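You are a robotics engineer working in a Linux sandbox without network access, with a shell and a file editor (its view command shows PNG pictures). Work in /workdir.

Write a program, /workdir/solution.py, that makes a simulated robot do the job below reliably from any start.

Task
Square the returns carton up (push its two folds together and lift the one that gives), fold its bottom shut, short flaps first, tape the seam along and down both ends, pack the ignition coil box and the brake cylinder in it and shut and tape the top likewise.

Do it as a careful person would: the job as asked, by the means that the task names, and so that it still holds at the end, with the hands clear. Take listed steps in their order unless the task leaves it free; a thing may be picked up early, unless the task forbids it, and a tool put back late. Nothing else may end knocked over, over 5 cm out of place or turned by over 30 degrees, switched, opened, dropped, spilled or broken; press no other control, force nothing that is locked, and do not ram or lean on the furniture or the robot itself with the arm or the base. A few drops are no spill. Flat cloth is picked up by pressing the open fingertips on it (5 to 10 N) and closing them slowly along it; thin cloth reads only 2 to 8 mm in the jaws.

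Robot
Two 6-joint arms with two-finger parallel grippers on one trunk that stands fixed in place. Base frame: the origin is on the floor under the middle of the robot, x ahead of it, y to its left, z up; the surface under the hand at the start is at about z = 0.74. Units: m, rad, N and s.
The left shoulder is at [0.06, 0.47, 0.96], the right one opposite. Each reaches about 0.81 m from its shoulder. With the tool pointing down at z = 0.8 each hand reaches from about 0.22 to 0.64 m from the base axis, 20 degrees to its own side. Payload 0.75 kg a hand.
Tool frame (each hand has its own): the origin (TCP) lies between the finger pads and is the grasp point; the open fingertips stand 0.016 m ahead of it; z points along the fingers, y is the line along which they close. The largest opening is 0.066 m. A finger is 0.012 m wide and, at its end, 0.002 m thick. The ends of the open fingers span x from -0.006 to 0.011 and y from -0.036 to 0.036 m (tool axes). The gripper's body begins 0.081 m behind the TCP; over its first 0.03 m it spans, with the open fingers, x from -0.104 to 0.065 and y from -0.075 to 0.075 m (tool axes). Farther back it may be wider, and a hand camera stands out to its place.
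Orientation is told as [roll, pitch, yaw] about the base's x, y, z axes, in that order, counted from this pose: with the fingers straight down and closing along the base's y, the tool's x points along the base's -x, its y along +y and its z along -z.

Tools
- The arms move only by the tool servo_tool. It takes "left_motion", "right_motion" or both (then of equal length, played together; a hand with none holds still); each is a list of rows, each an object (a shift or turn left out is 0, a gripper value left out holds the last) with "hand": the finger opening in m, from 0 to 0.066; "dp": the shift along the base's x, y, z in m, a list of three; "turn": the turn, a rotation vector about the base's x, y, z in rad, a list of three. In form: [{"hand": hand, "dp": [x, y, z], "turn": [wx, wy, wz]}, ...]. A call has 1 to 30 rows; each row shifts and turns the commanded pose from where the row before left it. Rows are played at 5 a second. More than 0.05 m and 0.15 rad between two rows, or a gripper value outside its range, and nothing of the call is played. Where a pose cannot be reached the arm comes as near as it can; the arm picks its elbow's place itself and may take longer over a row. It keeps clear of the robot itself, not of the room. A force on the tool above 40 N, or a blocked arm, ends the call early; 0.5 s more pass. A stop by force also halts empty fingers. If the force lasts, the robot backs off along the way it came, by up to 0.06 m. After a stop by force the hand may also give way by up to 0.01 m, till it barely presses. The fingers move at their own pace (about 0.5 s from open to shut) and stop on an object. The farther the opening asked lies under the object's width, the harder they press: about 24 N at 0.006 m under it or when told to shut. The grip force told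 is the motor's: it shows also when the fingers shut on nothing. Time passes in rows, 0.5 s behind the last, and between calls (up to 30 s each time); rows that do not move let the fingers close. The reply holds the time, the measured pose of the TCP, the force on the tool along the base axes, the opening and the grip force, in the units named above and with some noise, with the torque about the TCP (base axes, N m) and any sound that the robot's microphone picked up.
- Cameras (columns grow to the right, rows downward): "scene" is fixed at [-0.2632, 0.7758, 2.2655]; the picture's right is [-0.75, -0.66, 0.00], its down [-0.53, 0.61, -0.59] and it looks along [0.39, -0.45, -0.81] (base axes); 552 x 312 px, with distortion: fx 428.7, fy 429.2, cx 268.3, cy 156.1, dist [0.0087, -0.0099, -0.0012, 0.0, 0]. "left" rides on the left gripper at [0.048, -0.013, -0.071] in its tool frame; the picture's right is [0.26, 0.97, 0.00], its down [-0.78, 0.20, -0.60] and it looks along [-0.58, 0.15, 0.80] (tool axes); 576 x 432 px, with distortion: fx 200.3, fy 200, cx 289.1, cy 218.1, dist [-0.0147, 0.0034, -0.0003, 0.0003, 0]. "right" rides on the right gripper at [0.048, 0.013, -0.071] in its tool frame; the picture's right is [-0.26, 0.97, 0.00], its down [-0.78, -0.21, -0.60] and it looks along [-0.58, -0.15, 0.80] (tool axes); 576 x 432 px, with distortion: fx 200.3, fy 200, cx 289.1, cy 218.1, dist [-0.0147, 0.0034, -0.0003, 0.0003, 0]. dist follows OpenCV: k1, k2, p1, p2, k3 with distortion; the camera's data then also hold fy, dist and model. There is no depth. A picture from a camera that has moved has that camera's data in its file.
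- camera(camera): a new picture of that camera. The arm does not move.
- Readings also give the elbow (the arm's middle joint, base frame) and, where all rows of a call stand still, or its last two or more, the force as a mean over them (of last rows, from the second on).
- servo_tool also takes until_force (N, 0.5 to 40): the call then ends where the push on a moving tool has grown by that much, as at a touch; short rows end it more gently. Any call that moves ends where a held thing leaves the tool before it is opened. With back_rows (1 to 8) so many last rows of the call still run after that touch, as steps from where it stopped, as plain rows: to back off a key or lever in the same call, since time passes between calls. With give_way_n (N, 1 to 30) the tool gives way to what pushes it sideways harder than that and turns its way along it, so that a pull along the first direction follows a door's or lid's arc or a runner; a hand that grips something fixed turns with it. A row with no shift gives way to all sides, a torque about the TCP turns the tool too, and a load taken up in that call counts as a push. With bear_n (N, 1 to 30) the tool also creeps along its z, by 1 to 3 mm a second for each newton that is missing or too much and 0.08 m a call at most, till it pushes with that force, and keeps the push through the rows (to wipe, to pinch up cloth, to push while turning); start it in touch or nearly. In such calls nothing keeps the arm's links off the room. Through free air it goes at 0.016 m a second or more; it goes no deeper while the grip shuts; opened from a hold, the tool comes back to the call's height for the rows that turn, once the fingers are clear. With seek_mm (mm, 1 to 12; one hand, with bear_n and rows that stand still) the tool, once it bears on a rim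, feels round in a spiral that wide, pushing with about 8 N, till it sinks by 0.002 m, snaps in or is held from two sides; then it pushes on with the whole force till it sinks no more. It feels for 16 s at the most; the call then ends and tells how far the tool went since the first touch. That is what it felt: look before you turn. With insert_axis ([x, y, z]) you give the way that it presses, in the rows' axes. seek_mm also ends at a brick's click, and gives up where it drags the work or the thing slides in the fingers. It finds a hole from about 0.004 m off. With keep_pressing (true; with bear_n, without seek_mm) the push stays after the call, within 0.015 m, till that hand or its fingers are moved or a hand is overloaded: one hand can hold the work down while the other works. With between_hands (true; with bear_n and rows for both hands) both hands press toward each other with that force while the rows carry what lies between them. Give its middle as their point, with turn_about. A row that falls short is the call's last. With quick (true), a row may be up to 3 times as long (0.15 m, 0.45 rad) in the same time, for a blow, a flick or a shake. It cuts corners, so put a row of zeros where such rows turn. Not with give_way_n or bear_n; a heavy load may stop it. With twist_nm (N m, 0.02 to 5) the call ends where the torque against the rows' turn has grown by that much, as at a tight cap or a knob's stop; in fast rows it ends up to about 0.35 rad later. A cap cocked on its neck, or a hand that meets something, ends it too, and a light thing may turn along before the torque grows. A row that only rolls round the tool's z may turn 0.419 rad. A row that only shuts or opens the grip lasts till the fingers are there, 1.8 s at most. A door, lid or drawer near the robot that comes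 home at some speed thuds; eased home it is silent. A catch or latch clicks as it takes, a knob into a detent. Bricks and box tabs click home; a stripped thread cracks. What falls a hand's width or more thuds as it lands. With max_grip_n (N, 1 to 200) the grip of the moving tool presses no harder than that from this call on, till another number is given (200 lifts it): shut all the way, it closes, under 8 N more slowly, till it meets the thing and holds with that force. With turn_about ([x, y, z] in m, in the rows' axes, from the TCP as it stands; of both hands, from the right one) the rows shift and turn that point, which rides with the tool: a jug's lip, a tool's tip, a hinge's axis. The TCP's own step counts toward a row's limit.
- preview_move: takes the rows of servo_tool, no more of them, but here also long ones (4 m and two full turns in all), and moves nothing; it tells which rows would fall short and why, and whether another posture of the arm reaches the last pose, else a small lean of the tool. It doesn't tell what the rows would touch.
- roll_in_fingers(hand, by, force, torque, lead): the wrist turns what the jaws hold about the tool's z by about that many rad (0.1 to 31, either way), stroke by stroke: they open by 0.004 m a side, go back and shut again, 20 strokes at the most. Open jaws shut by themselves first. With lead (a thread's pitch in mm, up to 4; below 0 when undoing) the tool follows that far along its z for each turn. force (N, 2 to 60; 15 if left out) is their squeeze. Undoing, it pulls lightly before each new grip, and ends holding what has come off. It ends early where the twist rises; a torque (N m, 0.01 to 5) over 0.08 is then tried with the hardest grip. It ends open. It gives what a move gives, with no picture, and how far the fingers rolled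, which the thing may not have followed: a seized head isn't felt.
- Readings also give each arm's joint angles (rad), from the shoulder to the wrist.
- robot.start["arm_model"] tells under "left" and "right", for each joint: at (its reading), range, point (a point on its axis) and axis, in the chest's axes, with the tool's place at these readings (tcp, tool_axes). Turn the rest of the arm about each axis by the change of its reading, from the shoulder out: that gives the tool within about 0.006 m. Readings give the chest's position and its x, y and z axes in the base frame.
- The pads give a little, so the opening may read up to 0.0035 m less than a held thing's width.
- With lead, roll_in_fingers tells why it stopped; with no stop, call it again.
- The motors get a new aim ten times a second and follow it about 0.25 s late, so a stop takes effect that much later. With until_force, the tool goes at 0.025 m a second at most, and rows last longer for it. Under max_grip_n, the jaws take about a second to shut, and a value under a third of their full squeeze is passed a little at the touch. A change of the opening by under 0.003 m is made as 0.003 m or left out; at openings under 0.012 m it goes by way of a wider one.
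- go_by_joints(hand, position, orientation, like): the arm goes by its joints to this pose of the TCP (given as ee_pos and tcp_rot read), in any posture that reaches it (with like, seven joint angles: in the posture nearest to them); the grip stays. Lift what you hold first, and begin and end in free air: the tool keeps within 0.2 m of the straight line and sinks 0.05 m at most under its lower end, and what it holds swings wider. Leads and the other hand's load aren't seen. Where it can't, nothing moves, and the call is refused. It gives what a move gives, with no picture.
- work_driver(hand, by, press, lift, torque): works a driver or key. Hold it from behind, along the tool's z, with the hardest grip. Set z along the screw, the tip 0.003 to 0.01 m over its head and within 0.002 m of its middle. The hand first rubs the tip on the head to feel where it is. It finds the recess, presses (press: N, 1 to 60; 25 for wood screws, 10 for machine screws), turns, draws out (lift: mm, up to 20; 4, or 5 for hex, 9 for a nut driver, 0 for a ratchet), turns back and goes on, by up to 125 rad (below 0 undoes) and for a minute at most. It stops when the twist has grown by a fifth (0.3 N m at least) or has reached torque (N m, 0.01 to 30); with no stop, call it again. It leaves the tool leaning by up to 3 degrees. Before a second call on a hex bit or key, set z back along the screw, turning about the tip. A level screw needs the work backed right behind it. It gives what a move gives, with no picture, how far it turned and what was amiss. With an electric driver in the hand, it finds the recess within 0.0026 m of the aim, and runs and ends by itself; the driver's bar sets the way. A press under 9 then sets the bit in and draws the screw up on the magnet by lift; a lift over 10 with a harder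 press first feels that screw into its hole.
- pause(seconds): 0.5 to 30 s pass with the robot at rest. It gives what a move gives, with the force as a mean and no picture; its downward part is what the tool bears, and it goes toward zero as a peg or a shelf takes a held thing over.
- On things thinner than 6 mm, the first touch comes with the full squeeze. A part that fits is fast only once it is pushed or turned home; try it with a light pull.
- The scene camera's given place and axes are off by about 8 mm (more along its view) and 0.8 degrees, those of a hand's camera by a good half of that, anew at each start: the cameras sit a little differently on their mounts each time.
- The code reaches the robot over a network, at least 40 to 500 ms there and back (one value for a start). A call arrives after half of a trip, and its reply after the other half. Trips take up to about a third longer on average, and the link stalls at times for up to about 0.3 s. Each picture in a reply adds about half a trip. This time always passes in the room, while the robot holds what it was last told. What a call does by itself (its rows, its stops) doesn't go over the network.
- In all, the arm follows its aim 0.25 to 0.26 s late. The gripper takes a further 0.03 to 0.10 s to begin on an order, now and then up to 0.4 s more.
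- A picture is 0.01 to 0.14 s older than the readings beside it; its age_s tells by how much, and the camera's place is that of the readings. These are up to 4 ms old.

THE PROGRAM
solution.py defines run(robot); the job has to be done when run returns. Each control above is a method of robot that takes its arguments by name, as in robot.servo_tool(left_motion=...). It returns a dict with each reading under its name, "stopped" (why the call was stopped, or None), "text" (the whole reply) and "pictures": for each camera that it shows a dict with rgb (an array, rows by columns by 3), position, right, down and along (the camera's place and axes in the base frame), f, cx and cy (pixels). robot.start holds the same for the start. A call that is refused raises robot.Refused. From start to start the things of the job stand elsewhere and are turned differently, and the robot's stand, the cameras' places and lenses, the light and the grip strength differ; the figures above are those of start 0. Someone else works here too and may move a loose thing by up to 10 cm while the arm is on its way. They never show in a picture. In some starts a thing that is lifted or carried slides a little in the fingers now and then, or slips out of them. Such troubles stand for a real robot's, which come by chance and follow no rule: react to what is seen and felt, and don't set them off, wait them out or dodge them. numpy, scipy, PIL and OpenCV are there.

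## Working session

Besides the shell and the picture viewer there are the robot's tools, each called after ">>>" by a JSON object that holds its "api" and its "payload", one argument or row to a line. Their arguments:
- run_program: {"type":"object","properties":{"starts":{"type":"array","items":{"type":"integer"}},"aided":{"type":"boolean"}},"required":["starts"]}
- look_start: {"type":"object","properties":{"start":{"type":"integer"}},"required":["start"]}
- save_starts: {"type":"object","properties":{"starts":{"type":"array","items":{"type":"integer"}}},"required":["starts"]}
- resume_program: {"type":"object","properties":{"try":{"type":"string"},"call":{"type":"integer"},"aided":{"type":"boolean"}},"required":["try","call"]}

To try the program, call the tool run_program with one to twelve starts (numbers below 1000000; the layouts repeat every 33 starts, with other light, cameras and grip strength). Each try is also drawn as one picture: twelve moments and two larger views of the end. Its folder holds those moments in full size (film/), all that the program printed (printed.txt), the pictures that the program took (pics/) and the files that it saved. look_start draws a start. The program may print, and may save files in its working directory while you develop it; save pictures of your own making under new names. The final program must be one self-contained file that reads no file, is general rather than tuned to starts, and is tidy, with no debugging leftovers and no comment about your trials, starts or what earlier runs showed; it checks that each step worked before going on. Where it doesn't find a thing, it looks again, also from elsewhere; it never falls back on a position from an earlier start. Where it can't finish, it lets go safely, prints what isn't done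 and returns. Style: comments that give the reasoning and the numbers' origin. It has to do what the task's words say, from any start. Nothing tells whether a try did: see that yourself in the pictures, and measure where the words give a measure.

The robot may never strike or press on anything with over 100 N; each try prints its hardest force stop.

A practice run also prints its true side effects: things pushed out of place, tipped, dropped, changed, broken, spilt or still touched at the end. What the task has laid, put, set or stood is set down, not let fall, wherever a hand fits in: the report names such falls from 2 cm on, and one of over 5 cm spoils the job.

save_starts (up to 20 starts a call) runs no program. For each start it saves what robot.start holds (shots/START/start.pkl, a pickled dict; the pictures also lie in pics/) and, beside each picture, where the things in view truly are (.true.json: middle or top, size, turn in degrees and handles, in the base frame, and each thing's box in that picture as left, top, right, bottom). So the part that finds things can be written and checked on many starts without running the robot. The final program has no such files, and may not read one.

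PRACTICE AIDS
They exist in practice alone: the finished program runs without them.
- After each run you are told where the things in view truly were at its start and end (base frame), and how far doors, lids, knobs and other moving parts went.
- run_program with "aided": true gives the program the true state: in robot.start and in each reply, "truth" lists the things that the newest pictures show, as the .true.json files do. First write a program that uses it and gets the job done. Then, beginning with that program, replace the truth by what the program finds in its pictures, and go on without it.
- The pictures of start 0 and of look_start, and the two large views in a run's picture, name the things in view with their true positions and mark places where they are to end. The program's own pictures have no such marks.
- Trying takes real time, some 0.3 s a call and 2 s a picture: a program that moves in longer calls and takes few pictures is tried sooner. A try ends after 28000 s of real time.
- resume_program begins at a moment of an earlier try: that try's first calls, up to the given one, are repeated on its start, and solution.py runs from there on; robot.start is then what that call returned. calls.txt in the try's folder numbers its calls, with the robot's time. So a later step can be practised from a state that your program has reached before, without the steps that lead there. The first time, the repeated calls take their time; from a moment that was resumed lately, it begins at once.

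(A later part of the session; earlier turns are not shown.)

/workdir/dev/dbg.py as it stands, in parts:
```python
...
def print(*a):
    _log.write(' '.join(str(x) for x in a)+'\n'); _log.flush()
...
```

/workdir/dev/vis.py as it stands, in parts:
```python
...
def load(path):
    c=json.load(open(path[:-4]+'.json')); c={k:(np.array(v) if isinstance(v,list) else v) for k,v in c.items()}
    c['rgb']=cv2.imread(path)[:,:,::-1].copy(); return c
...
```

```bash
cd /workdir/dev; cat > seal_list.py <<'E'
import glob,json,sys,numpy as np,os
for d in sorted(glob.glob('/workdir/runs/108_start*')):
    o=[]
    for f in sorted(glob.glob(d+'/pics/*.json')):
        j=json.load(open(f)); n=os.path.basename(f)[:-5]
        if 'scene' in n: continue
        p=np.array(j['position']); a=np.array(j['along'])
        k=int(n.split('_')[0])
        if k>300 and (('left' in n and .05<p[1]<.25 and p[2]<1.13) or ('right' in n and p[1]<-.45 and .97<p[2]<1.13)): o.append('%s(%.2f,%.2f,%.2f)'%(n,*p))
    print(d[-2:],' '.join(o))
E
python3 seal_list.py
```

```text
73 365_right(0.66,-0.51,1.00) 367_right(0.62,-0.67,1.00) 457_right(0.65,-0.49,1.00) 459_right(0.63,-0.66,1.00) 467_left(0.32,0.14,1.10) 471_right(0.38,-0.54,1.10) 494_left(0.19,0.19,1.08) 503_left(0.17,0.17,1.08) 521_left(0.17,0.17,1.08) 527_left(0.18,0.17,1.08) 536_left(0.40,0.10,1.08) 540_left(0.39,0.19,1.00) 544_left(0.46,0.24,0.88) 572_left(0.18,0.17,1.08) 581_left(0.40,0.10,1.08) 583_left(0.18,0.17,1.08) 591_left(0.40,0.10,1.08) 624_left(0.19,0.19,1.07) 633_left(0.40,0.10,1.08) 635_left(0.17,0.17,1.08) 656_left(0.17,0.17,1.08) 681_left(0.17,0.17,1.08) 687_left(0.18,0.17,1.08) 720_right(0.66,-0.50,1.00) 722_right(0.63,-0.66,0.99) 807_right(0.66,-0.50,1.00) 809_right(0.63,-0.66,0.99) 817_left(0.38,0.15,1.01) 820_right(0.41,-0.54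,1.01) 823_right(0.66,-0.50,1.00) 825_right(0.63,-0.66,0.99)
74 350_right(0.65,-0.58,1.00) 353_right(0.57,-0.73,0.99) 443_right(0.64,-0.56,1.00) 445_right(0.57,-0.71,1.00) 454_left(0.33,0.14,1.10) 457_right(0.38,-0.54,1.09) 491_left(0.19,0.18,1.08) 501_left(0.18,0.16,1.08) 519_left(0.18,0.16,1.08) 525_left(0.18,0.16,1.08) 533_left(0.40,0.09,1.08) 537_left(0.40,0.12,1.00) 542_left(0.51,0.10,0.88) 569_left(0.18,0.16,1.07) 578_left(0.40,0.10,1.07) 580_left(0.18,0.16,1.08) 588_left(0.40,0.09,1.08) 592_left(0.41,0.21,1.00) 623_left(0.18,0.17,1.08) 631_left(0.40,0.09,1.08) 633_left(0.18,0.16,1.08) 654_left(0.18,0.16,1.08) 679_left(0.18,0.16,1.07) 685_left(0.18,0.16,1.07) 718_right(0.64,-0.57,1.00) 720_right(0.57,-0.72,0.99) 807_right(0.64,-0.56,1.00) 809_right(0.57,-0.71,1.00) 817_left(0.37,0.14,1.01) 820_right(0.39,-0.53,1.00) 837_right(0.64,-0.57,1.00) 839_right(0.57,-0.72,0.99)
75 320_right(0.67,-0.60,1.01) 322_right(0.59,-0.74,0.99) 412_right(0.66,-0.59,1.00) 414_right(0.59,-0.73,0.99) 423_left(0.33,0.12,1.10) 426_right(0.38,-0.55,1.10) 449_left(0.18,0.18,1.08) 459_left(0.18,0.16,1.08) 477_left(0.18,0.16,1.08) 483_left(0.19,0.17,1.08) 491_left(0.41,0.09,1.08) 495_left(0.40,0.13,1.00) 500_left(0.44,0.13,0.87) 526_left(0.18,0.16,1.08) 535_left(0.41,0.09,1.08) 537_left(0.18,0.16,1.08) 545_left(0.41,0.09,1.08) 549_left(0.58,0.16,1.01) 553_left(0.55,0.21,0.81) 577_left(0.18,0.16,1.08) 585_left(0.41,0.09,1.08) 589_left(0.33,0.22,1.00) 605_left(0.18,0.16,1.08) 613_left(0.41,0.09,1.08) 617_left(0.33,0.22,1.00) 622_left(0.47,0.21,0.88) 648_left(0.20,0.18,1.08) 657_left(0.41,0.09,1.08) 659_left(0.18,0.16,1.08) 680_left(0.18,0.16,1.08) 705_left(0.18,0.16,1.08) 711_left(0.19,0.16,1.08) 744_right(0.67,-0.59,1.00) 746_right(0.60,-0.73,0.99) 832_right(0.66,-0.59,1.00) 834_right(0.59,-0.73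,0.99) 843_left(0.37,0.15,1.01) 846_right(0.39,-0.52,1.01) 863_right(0.67,-0.59,1.00) 865_right(0.59,-0.73,0.99)
76 335_right(0.46,-0.59,1.00) 426_right(0.48,-0.58,0.99) 435_left(0.32,0.14,1.10) 438_right(0.36,-0.54,1.10) 461_left(0.20,0.19,1.08) 471_left(0.18,0.17,1.08) 489_left(0.18,0.17,1.08) 495_left(0.18,0.17,1.08) 503_left(0.40,0.10,1.09) 539_left(0.18,0.17,1.08) 548_left(0.40,0.10,1.08) 550_left(0.18,0.17,1.08) 558_left(0.40,0.10,1.08) 592_left(0.18,0.17,1.08) 600_left(0.41,0.10,1.08) 602_left(0.18,0.17,1.08) 623_left(0.18,0.17,1.08) 648_left(0.18,0.17,1.07) 654_left(0.19,0.17,1.07) 689_right(0.48,-0.58,1.00) 724_left(0.40,0.06,1.08) 773_right(0.48,-0.58,0.99) 782_left(0.36,0.18,1.02) 785_right(0.36,-0.50,1.01) 790_right(0.48,-0.58,0.99)
77 366_right(0.52,-0.48,0.99) 368_right(0.47,-0.66,0.99) 457_right(0.52,-0.47,0.99) 459_right(0.48,-0.65,0.99) 468_left(0.39,0.15,1.09) 472_right(0.44,-0.51,1.09) 495_left(0.21,0.18,1.08) 504_left(0.20,0.17,1.08) 522_left(0.20,0.17,1.08) 528_left(0.20,0.17,1.08) 537_left(0.37,0.06,1.09) 572_left(0.20,0.17,1.08) 580_left(0.37,0.06,1.09) 582_left(0.20,0.17,1.08) 590_left(0.37,0.06,1.09) 594_left(0.48,0.13,1.00) 623_left(0.20,0.17,1.08) 631_left(0.37,0.06,1.09) 633_left(0.20,0.17,1.08) 654_left(0.20,0.17,1.08) 679_left(0.20,0.17,1.07) 685_left(0.20,0.17,1.07) 717_right(0.53,-0.47,1.00) 719_right(0.49,-0.66,0.99) 803_right(0.52,-0.47,0.99) 805_right(0.48,-0.65,0.99) 814_left(0.41,0.14,1.01) 817_right(0.42,-0.53,1.00) 820_right(0.53,-0.47,0.99) 822_right(0.49,-0.66,0.99)
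78 358_right(0.43,-0.52,0.99) 360_right(0.32,-0.67,0.99) 449_right(0.41,-0.51,1.00) 451_right(0.31,-0.64,0.99) 459_left(0.31,0.15,1.09) 463_right(0.37,-0.53,1.09) 486_left(0.20,0.18,1.08) 495_left(0.18,0.17,1.07) 513_left(0.18,0.17,1.07) 519_left(0.18,0.17,1.07) 528_left(0.40,0.10,1.07) 532_left(0.39,0.19,0.99) 536_left(0.46,0.24,0.88) 561_left(0.18,0.17,1.07) 569_left(0.40,0.10,1.07) 571_left(0.18,0.17,1.07) 579_left(0.40,0.10,1.07) 618_left(0.18,0.17,1.07) 627_left(0.40,0.10,1.07) 629_left(0.18,0.17,1.07) 649_left(0.18,0.17,1.07) 656_left(0.18,0.17,1.08) 676_left(0.18,0.17,1.07) 701_left(0.18,0.17,1.07) 707_left(0.18,0.17,1.07) 740_right(0.43,-0.51,0.99) 742_right(0.32,-0.66,0.99) 828_right(0.41,-0.51,1.00) 830_right(0.31,-0.65,0.99) 838_left(0.40,0.16,1.01) 841_right(0.42,-0.52,1.00) 844_right(0.43,-0.51,0.99) 846_right(0.32,-0.66,0.99)
79 387_right(0.37,-0.50,1.00) 389_right(0.26,-0.65,1.00) 477_right(0.34,-0.50,1.00) 479_right(0.25,-0.61,1.00) 487_left(0.31,0.14,1.10) 490_right(0.37,-0.54,1.10) 514_left(0.19,0.18,1.08) 523_left(0.18,0.17,1.08) 541_left(0.18,0.17,1.08) 547_left(0.18,0.17,1.08) 555_left(0.40,0.10,1.08) 560_left(0.39,0.18,1.00) 564_left(0.46,0.24,0.89) 574_left(0.18,0.17,1.08) 582_left(0.40,0.10,1.07) 586_left(0.39,0.19,1.00) 600_left(0.18,0.17,1.08) 608_left(0.40,0.10,1.08) 612_left(0.37,0.23,1.00) 640_left(0.18,0.17,1.08) 648_left(0.40,0.10,1.08) 652_left(0.37,0.23,1.00) 682_left(0.18,0.17,1.08) 690_left(0.40,0.10,1.08) 692_left(0.18,0.17,1.08) 701_left(0.40,0.10,1.08) 735_left(0.18,0.17,1.08) 744_left(0.40,0.10,1.08) 746_left(0.18,0.17,1.08) 766_left(0.18,0.17,1.08) 791_left(0.18,0.17,1.08) 797_left(0.18,0.16,1.08) 830_right(0.35,-0.49,1.00) 832_right(0.26,-0.62,1.00) 914_right(0.34,-0.49,1.00) 916_right(0.25,-0.61,1.00) 924_left(0.38,0.16,1.01) 928_right(0.42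,-0.52,1.02) 931_right(0.37,-0.48,1.00) 933_right(0.27,-0.64,1.00)
80 318_right(0.57,-0.56,1.00) 320_right(0.48,-0.73,1.00) 355_right(0.57,-0.56,1.00) 358_right(0.48,-0.74,1.00) 466_right(0.54,-0.55,0.99) 468_right(0.47,-0.69,1.00) 477_left(0.37,0.15,1.09) 480_right(0.44,-0.53,1.10) 503_left(0.21,0.19,1.08) 512_left(0.20,0.17,1.08) 530_left(0.20,0.17,1.07) 536_left(0.20,0.17,1.07) 545_left(0.37,0.06,1.09) 549_left(0.39,0.18,0.99) 553_left(0.49,0.17,0.88) 563_left(0.20,0.17,1.07) 571_left(0.37,0.06,1.09) 575_left(0.39,0.17,0.99) 580_left(0.52,0.16,0.89) 602_left(0.20,0.17,1.07) 610_left(0.37,0.06,1.09) 638_left(0.20,0.17,1.07) 646_left(0.37,0.06,1.09) 678_left(0.20,0.17,1.07) 686_left(0.37,0.06,1.09) 688_left(0.20,0.17,1.07) 697_left(0.37,0.06,1.09) 701_left(0.52,0.10,0.99) 704_left(0.62,0.17,0.91) 710_left(0.20,0.17,1.07) 718_left(0.38,0.06,1.09) 722_left(0.44,0.18,0.99) 726_left(0.52,0.20,0.89) 757_left(0.20,0.17,1.07) 765_left(0.37,0.06,1.09) 767_left(0.20,0.17,1.07) 788_left(0.20,0.17,1.07) 812_left(0.20,0.17,1.07) 819_left(0.21,0.17,1.07) 852_right(0.57,-0.54,0.99) 854_right(0.48,-0.72,1.00) 940_right(0.54,-0.54,0.99) 942_right(0.47,-0.69,1.00) 950_left(0.40,0.15,1.00) 953_right(0.45,-0.52,1.01) 956_right(0.57,-0.54,1.00) 958_right(0.48,-0.72,1.00)
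81 346_right(0.49,-0.60,1.00) 348_right(0.40,-0.75,1.00) 433_right(0.48,-0.58,1.00) 435_right(0.39,-0.72,1.00) 443_left(0.33,0.16,1.10) 447_right(0.38,-0.53,1.10) 470_left(0.20,0.19,1.08) 479_left(0.17,0.18,1.08) 497_left(0.17,0.18,1.08) 504_left(0.17,0.18,1.08) 512_left(0.39,0.11,1.09) 516_left(0.40,0.21,1.00) 546_left(0.17,0.18,1.07) 554_left(0.39,0.11,1.09) 556_left(0.17,0.18,1.08) 564_left(0.39,0.11,1.09) 569_left(0.62,0.19,1.00) 573_left(0.60,0.24,0.81) 598_left(0.17,0.18,1.08) 607_left(0.40,0.11,1.09) 611_left(0.32,0.20,1.00) 640_left(0.20,0.20,1.07) 650_left(0.40,0.11,1.08) 652_left(0.17,0.18,1.08) 673_left(0.17,0.18,1.08) 697_left(0.17,0.18,1.07) 704_left(0.18,0.18,1.07) 737_right(0.50,-0.58,1.00) 739_right(0.41,-0.74,1.00) 825_right(0.48,-0.59,1.00) 827_right(0.39,-0.72,1.00) 835_left(0.39,0.17,1.02) 838_right(0.41,-0.52,1.01) 841_right(0.50,-0.59,0.99) 843_right(0.41,-0.74,1.00)
82 363_right(0.50,-0.54,1.00) 365_right(0.39,-0.72,1.00) 451_right(0.46,-0.53,0.99) 453_right(0.39,-0.67,1.00) 461_left(0.32,0.14,1.10) 464_right(0.38,-0.56,1.10) 482_left(0.19,0.06,1.12) 486_right(0.21,-0.48,1.12) 501_right(0.50,-0.53,1.00) 503_right(0.39,-0.70,1.00) 564_right(0.46,-0.53,0.99) 566_right(0.39,-0.67,1.00) 574_left(0.32,0.14,1.10) 577_right(0.38,-0.56,1.10) 600_left(0.19,0.19,1.08) 610_left(0.18,0.17,1.08) 627_left(0.18,0.17,1.08) 634_left(0.18,0.17,1.08) 642_left(0.40,0.11,1.07) 646_left(0.58,0.22,0.99) 677_left(0.18,0.17,1.08) 685_left(0.40,0.11,1.08) 687_left(0.18,0.17,1.08) 695_left(0.40,0.11,1.08) 699_left(0.43,0.20,1.00) 728_left(0.20,0.20,1.08) 737_left(0.40,0.11,1.07) 739_left(0.18,0.17,1.08) 760_left(0.18,0.18,1.08) 784_left(0.17,0.18,1.08) 791_left(0.18,0.17,1.08) 824_right(0.49,-0.52,1.00) 826_right(0.39,-0.70,1.00) 909_right(0.46,-0.53,0.99) 911_right(0.39,-0.67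,1.00) 919_left(0.34,0.15,1.01) 922_right(0.38,-0.54,1.02) 925_right(0.50,-0.52,1.00) 927_right(0.39,-0.70,1.00)
83 329_right(0.61,-0.48,1.00) 332_right(0.57,-0.67,0.99) 418_right(0.61,-0.47,1.00) 420_right(0.58,-0.66,0.99) 428_left(0.34,0.16,1.10) 431_right(0.41,-0.52,1.10) 455_left(0.19,0.19,1.08) 464_left(0.18,0.17,1.08) 482_left(0.18,0.17,1.08) 488_left(0.18,0.17,1.08) 497_left(0.40,0.11,1.08) 529_left(0.18,0.17,1.07) 537_left(0.41,0.10,1.08) 539_left(0.18,0.17,1.08) 547_left(0.41,0.10,1.08) 551_left(0.56,0.16,1.00) 580_left(0.18,0.17,1.08) 588_left(0.40,0.10,1.08) 621_left(0.18,0.17,1.08) 629_left(0.40,0.10,1.07) 631_left(0.18,0.17,1.07) 652_left(0.18,0.17,1.08) 677_left(0.18,0.17,1.07) 683_left(0.19,0.17,1.07) 716_right(0.62,-0.47,1.00) 718_right(0.59,-0.66,1.00) 802_right(0.61,-0.47,1.00) 804_right(0.58,-0.66,0.99) 813_left(0.40,0.16,1.01) 816_right(0.43,-0.53,1.01) 819_right(0.62,-0.47,1.00) 821_right(0.59,-0.66,0.99)
84 339_right(0.59,-0.61,1.00) 459_right(0.58,-0.60,1.00) 527_right(0.57,-0.59,1.00) 535_left(0.32,0.13,1.10) 539_right(0.35,-0.56,1.11) 561_left(0.19,0.19,1.08) 571_left(0.18,0.17,1.08) 589_left(0.18,0.17,1.08) 595_left(0.18,0.17,1.08) 603_left(0.41,0.10,1.08) 635_left(0.18,0.17,1.08) 643_left(0.41,0.10,1.08) 645_left(0.18,0.17,1.08) 653_left(0.40,0.10,1.08) 658_left(0.48,0.22,1.00) 686_left(0.19,0.18,1.08) 694_left(0.41,0.10,1.08) 697_left(0.18,0.18,1.08) 717_left(0.18,0.17,1.08) 742_left(0.18,0.17,1.08) 748_left(0.19,0.17,1.08) 783_right(0.59,-0.60,1.00) 869_right(0.57,-0.59,1.00) 877_left(0.39,0.16,1.01) 881_right(0.41,-0.53,1.02) 886_right(0.60,-0.60,1.00)
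```

```bash
cd /workdir/dev; cat > sheet108.py <<'E'
import json,numpy as np
from PIL import Image,ImageDraw
T={73:(467,471,633,817,820),74:(454,457,631,817,820),75:(423,426,657,843,846),76:(435,438,600,782,785),77:(468,472,631,814,817),78:(459,463,627,838,841),79:(487,490,744,924,928),80:(477,480,765,950,953),81:(443,447,650,835,838),82:(574,577,737,919,922),83:(428,431,629,813,816),84:(535,539,694,877,881)}
cams=('left','right','left','left','right')
tg=[(.36,-.13,.89),(.37,-.26,.89),(.345,0,.78),(.36,-.13,.82),(.37,-.26,.82)]
S=list(T)
for k in range(3):
    W,H=300,240
    im=Image.new('RGB',(5*W,4*H)); dr=ImageDraw.Draw(im)
    for r,s in enumerate(S[4*k:4*k+4]):
        for c,(n,cam) in enumerate(zip(T[s],cams)):
            f='/workdir/runs/108_start%d/pics/%03d_%s'%(s,n,cam); j=json.load(open(f+'.json'))
            d=np.array(tg[c])-j['position']; z=d@j['along']; u=j['cx']+j['f']*(d@j['right'])/z; v=j['cy']+j['f']*(d@j['down'])/z
            w=125 if c==2 else 125
            im.paste(Image.open(f+'.png').convert('RGB').crop((int(u-w),int(v-w*.8),int(u+w),int(v+w*.8))).resize((W,H),Image.LANCZOS),(c*W,r*H))
            dr.text((c*W+3,r*H+3),'%d %s'%(s,('bottom L','bottom R','packed','top L','top R')[c]),fill=(255,255,0))
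    im.save('/workdir/view/s108_%d.png'%k)
E
python3 sheet108.py
```

```text
(no output)
```

View /workdir/view/s108_0.png

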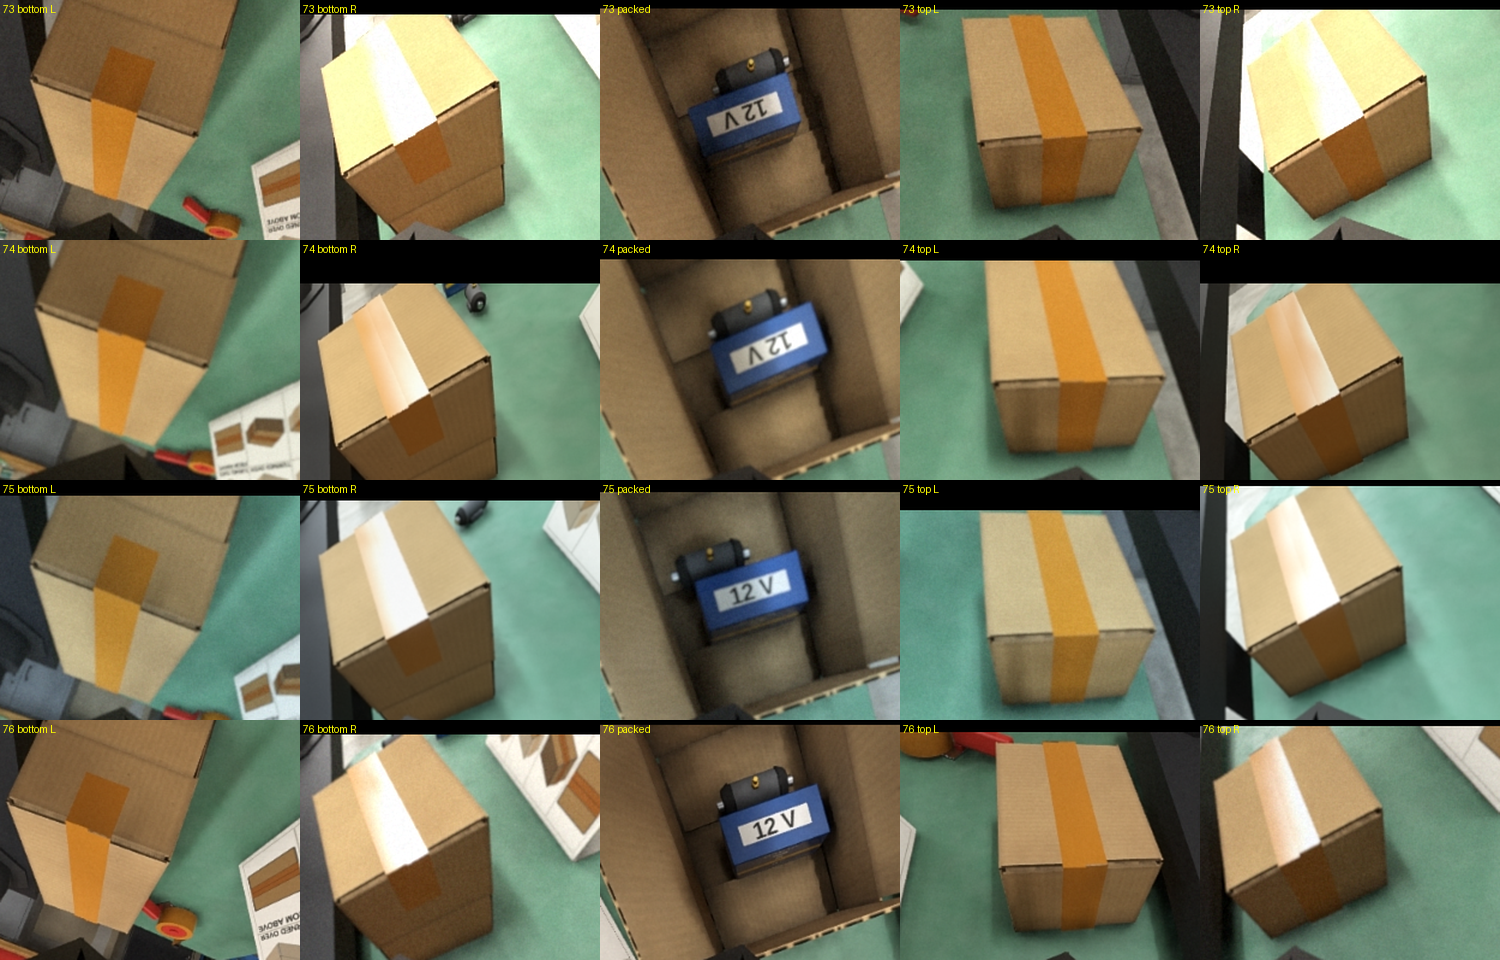

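View /workdir/view/s108_1.png

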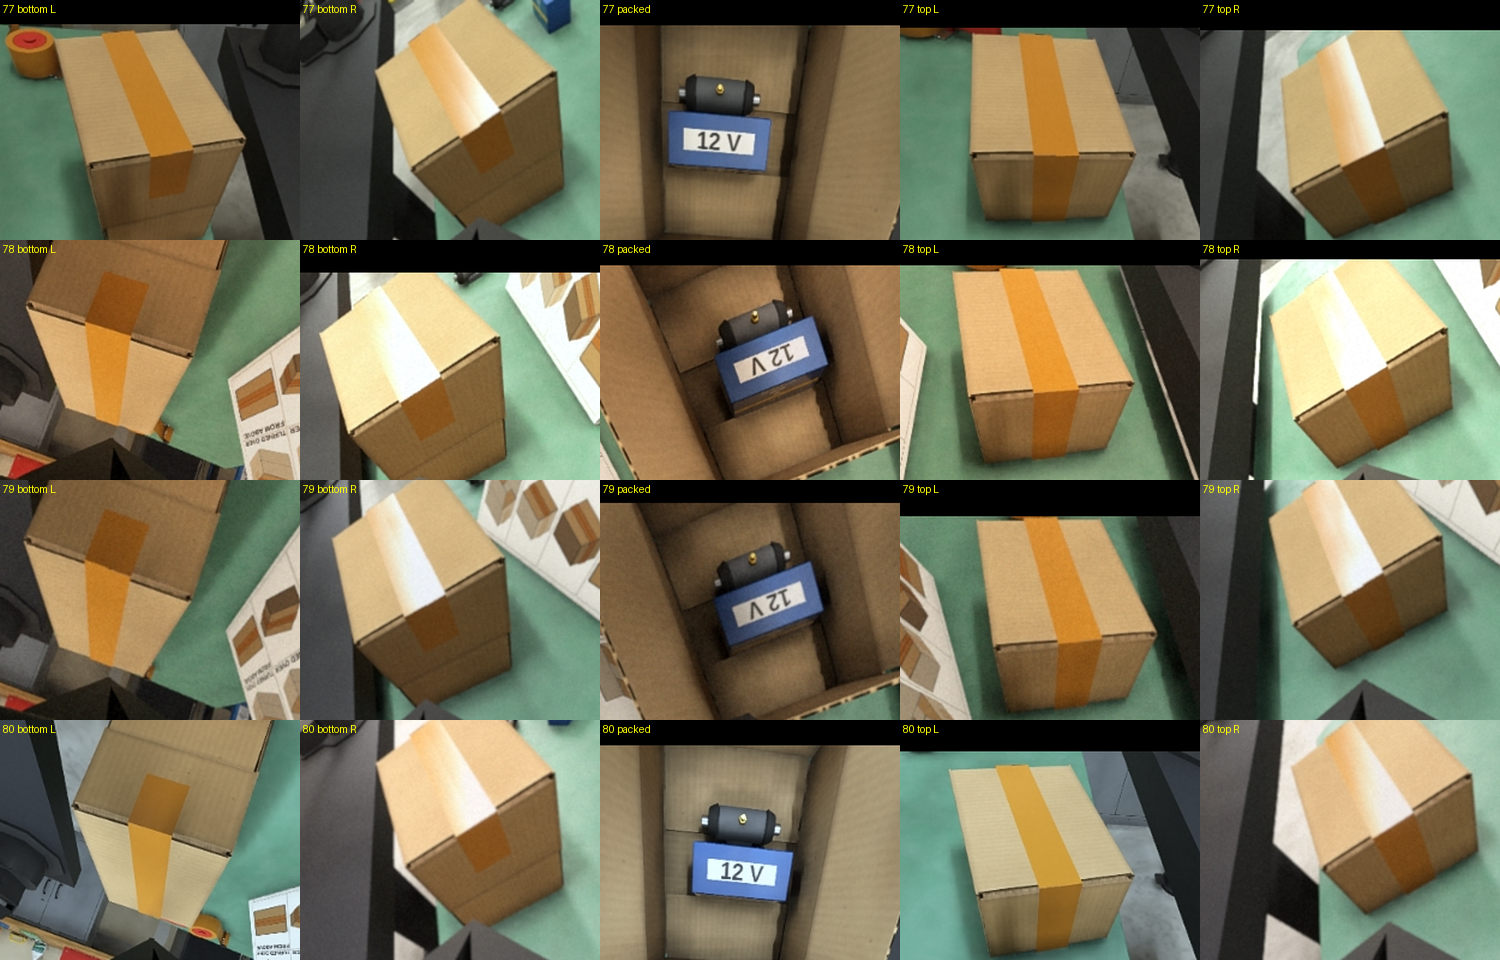

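View /workdir/view/s108_2.png

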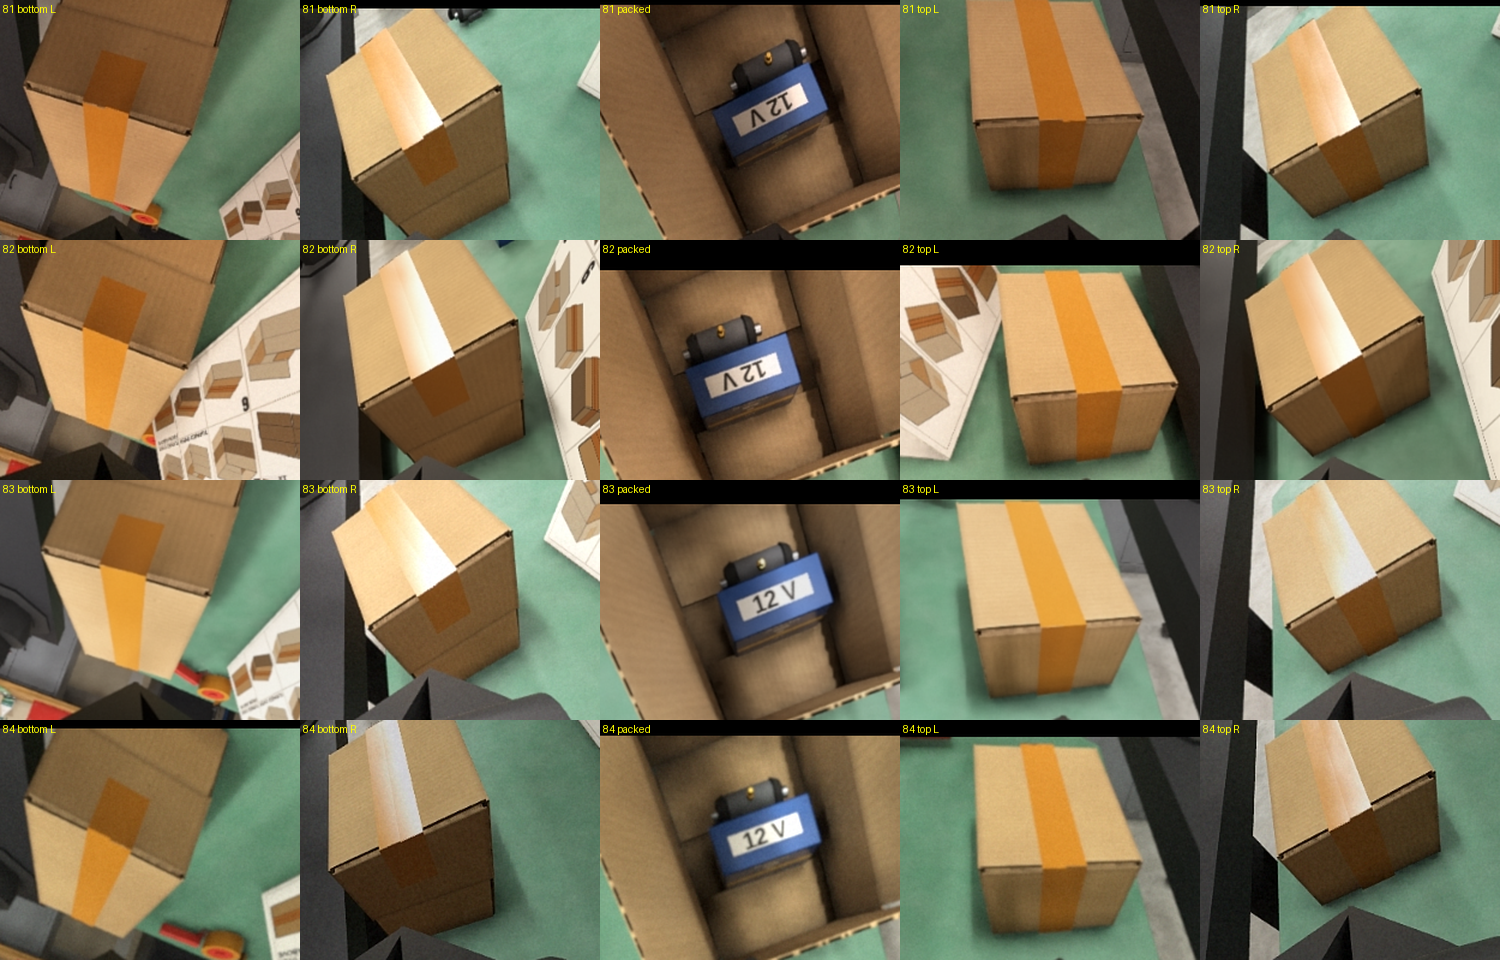

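```bash
cd /workdir/dev; for d in ../runs/108_start*; do echo "${d: -2}: $(tr '\n' '|' < $d/printed.txt | cut -c1-600)"; done; cat > sheet108b.py <<'E'
import glob,json,numpy as np
from PIL import Image,ImageDraw
W,H=384,240
im=Image.new('RGB',(4*W,3*H)); dr=ImageDraw.Draw(im)
g=Image.new('RGB',(6*256,4*192)); dg=ImageDraw.Draw(g)
for i,d in enumerate(sorted(glob.glob('/workdir/runs/108_start*'))):
    f=sorted(glob.glob(d+'/film/*.png'))[-1]
    im.paste(Image.open(f).convert('RGB').resize((W,H),Image.LANCZOS),(i%4*W,i//4*H)); dr.text((i%4*W+3,i//4*H+3),d[-2:],fill=(255,255,0))
im.save('/workdir/view/e108.png')
fs=['461_left','464_right','467_left','470_right','473_left','476_right','482_left','486_right']
import os
d='/workdir/runs/108_start82/pics/'
fs=[f for f in sorted(os.listdir(d)) if f.endswith('.png') and 460<=int(f.split('_')[0])<=487]
print(fs)
m=Image.new('RGB',(4*384,2*288)); dm=ImageDraw.Draw(m)
for i,f in enumerate(fs[:8]):
    m.paste(Image.open(d+f).convert('RGB').resize((384,288),Image.LANCZOS),(i%4*384,i//4*288)); dm.text((i%4*384+3,i//4*288+3),f,fill=(255,255,0))
m.save('/workdir/view/b82.png')
E
python3 sheet108b.py
```

```text
73: 
74: 
75: Backing off, since the ignition coil box has been moved.|
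76: 
77: 
78: 
79: Backing off, since a move was cut short (stopped in row 8 (left hand): the held thing left the tool; the commanded pose is now the measured one).|Backing off, since the brake cylinder has been moved.|Backing off, since a move was cut short (stopped in row 5 (left hand): the held thing left the tool; the commanded pose is now the measured one).|
80: Backing off, since a move was cut short (stopped in row 6 (right hand): the held thing left the tool; the commanded pose is now the measured one).|Backing off, since the brake cylinder has been moved.|Backing off, since the brake cylinder is not between the fingers.|
81: 
82: 
83: 
84: Backing off, since a move was cut short (stopped in row 6 (right hand): the held thing left the tool; the commanded pose is now the measured one).|Backing off, since the tape gun stood on edge.|
['461_left.png', '464_right.png', '468_left.png', '471_right.png', '475_left.png', '479_right.png', '482_left.png', '486_right.png']
```

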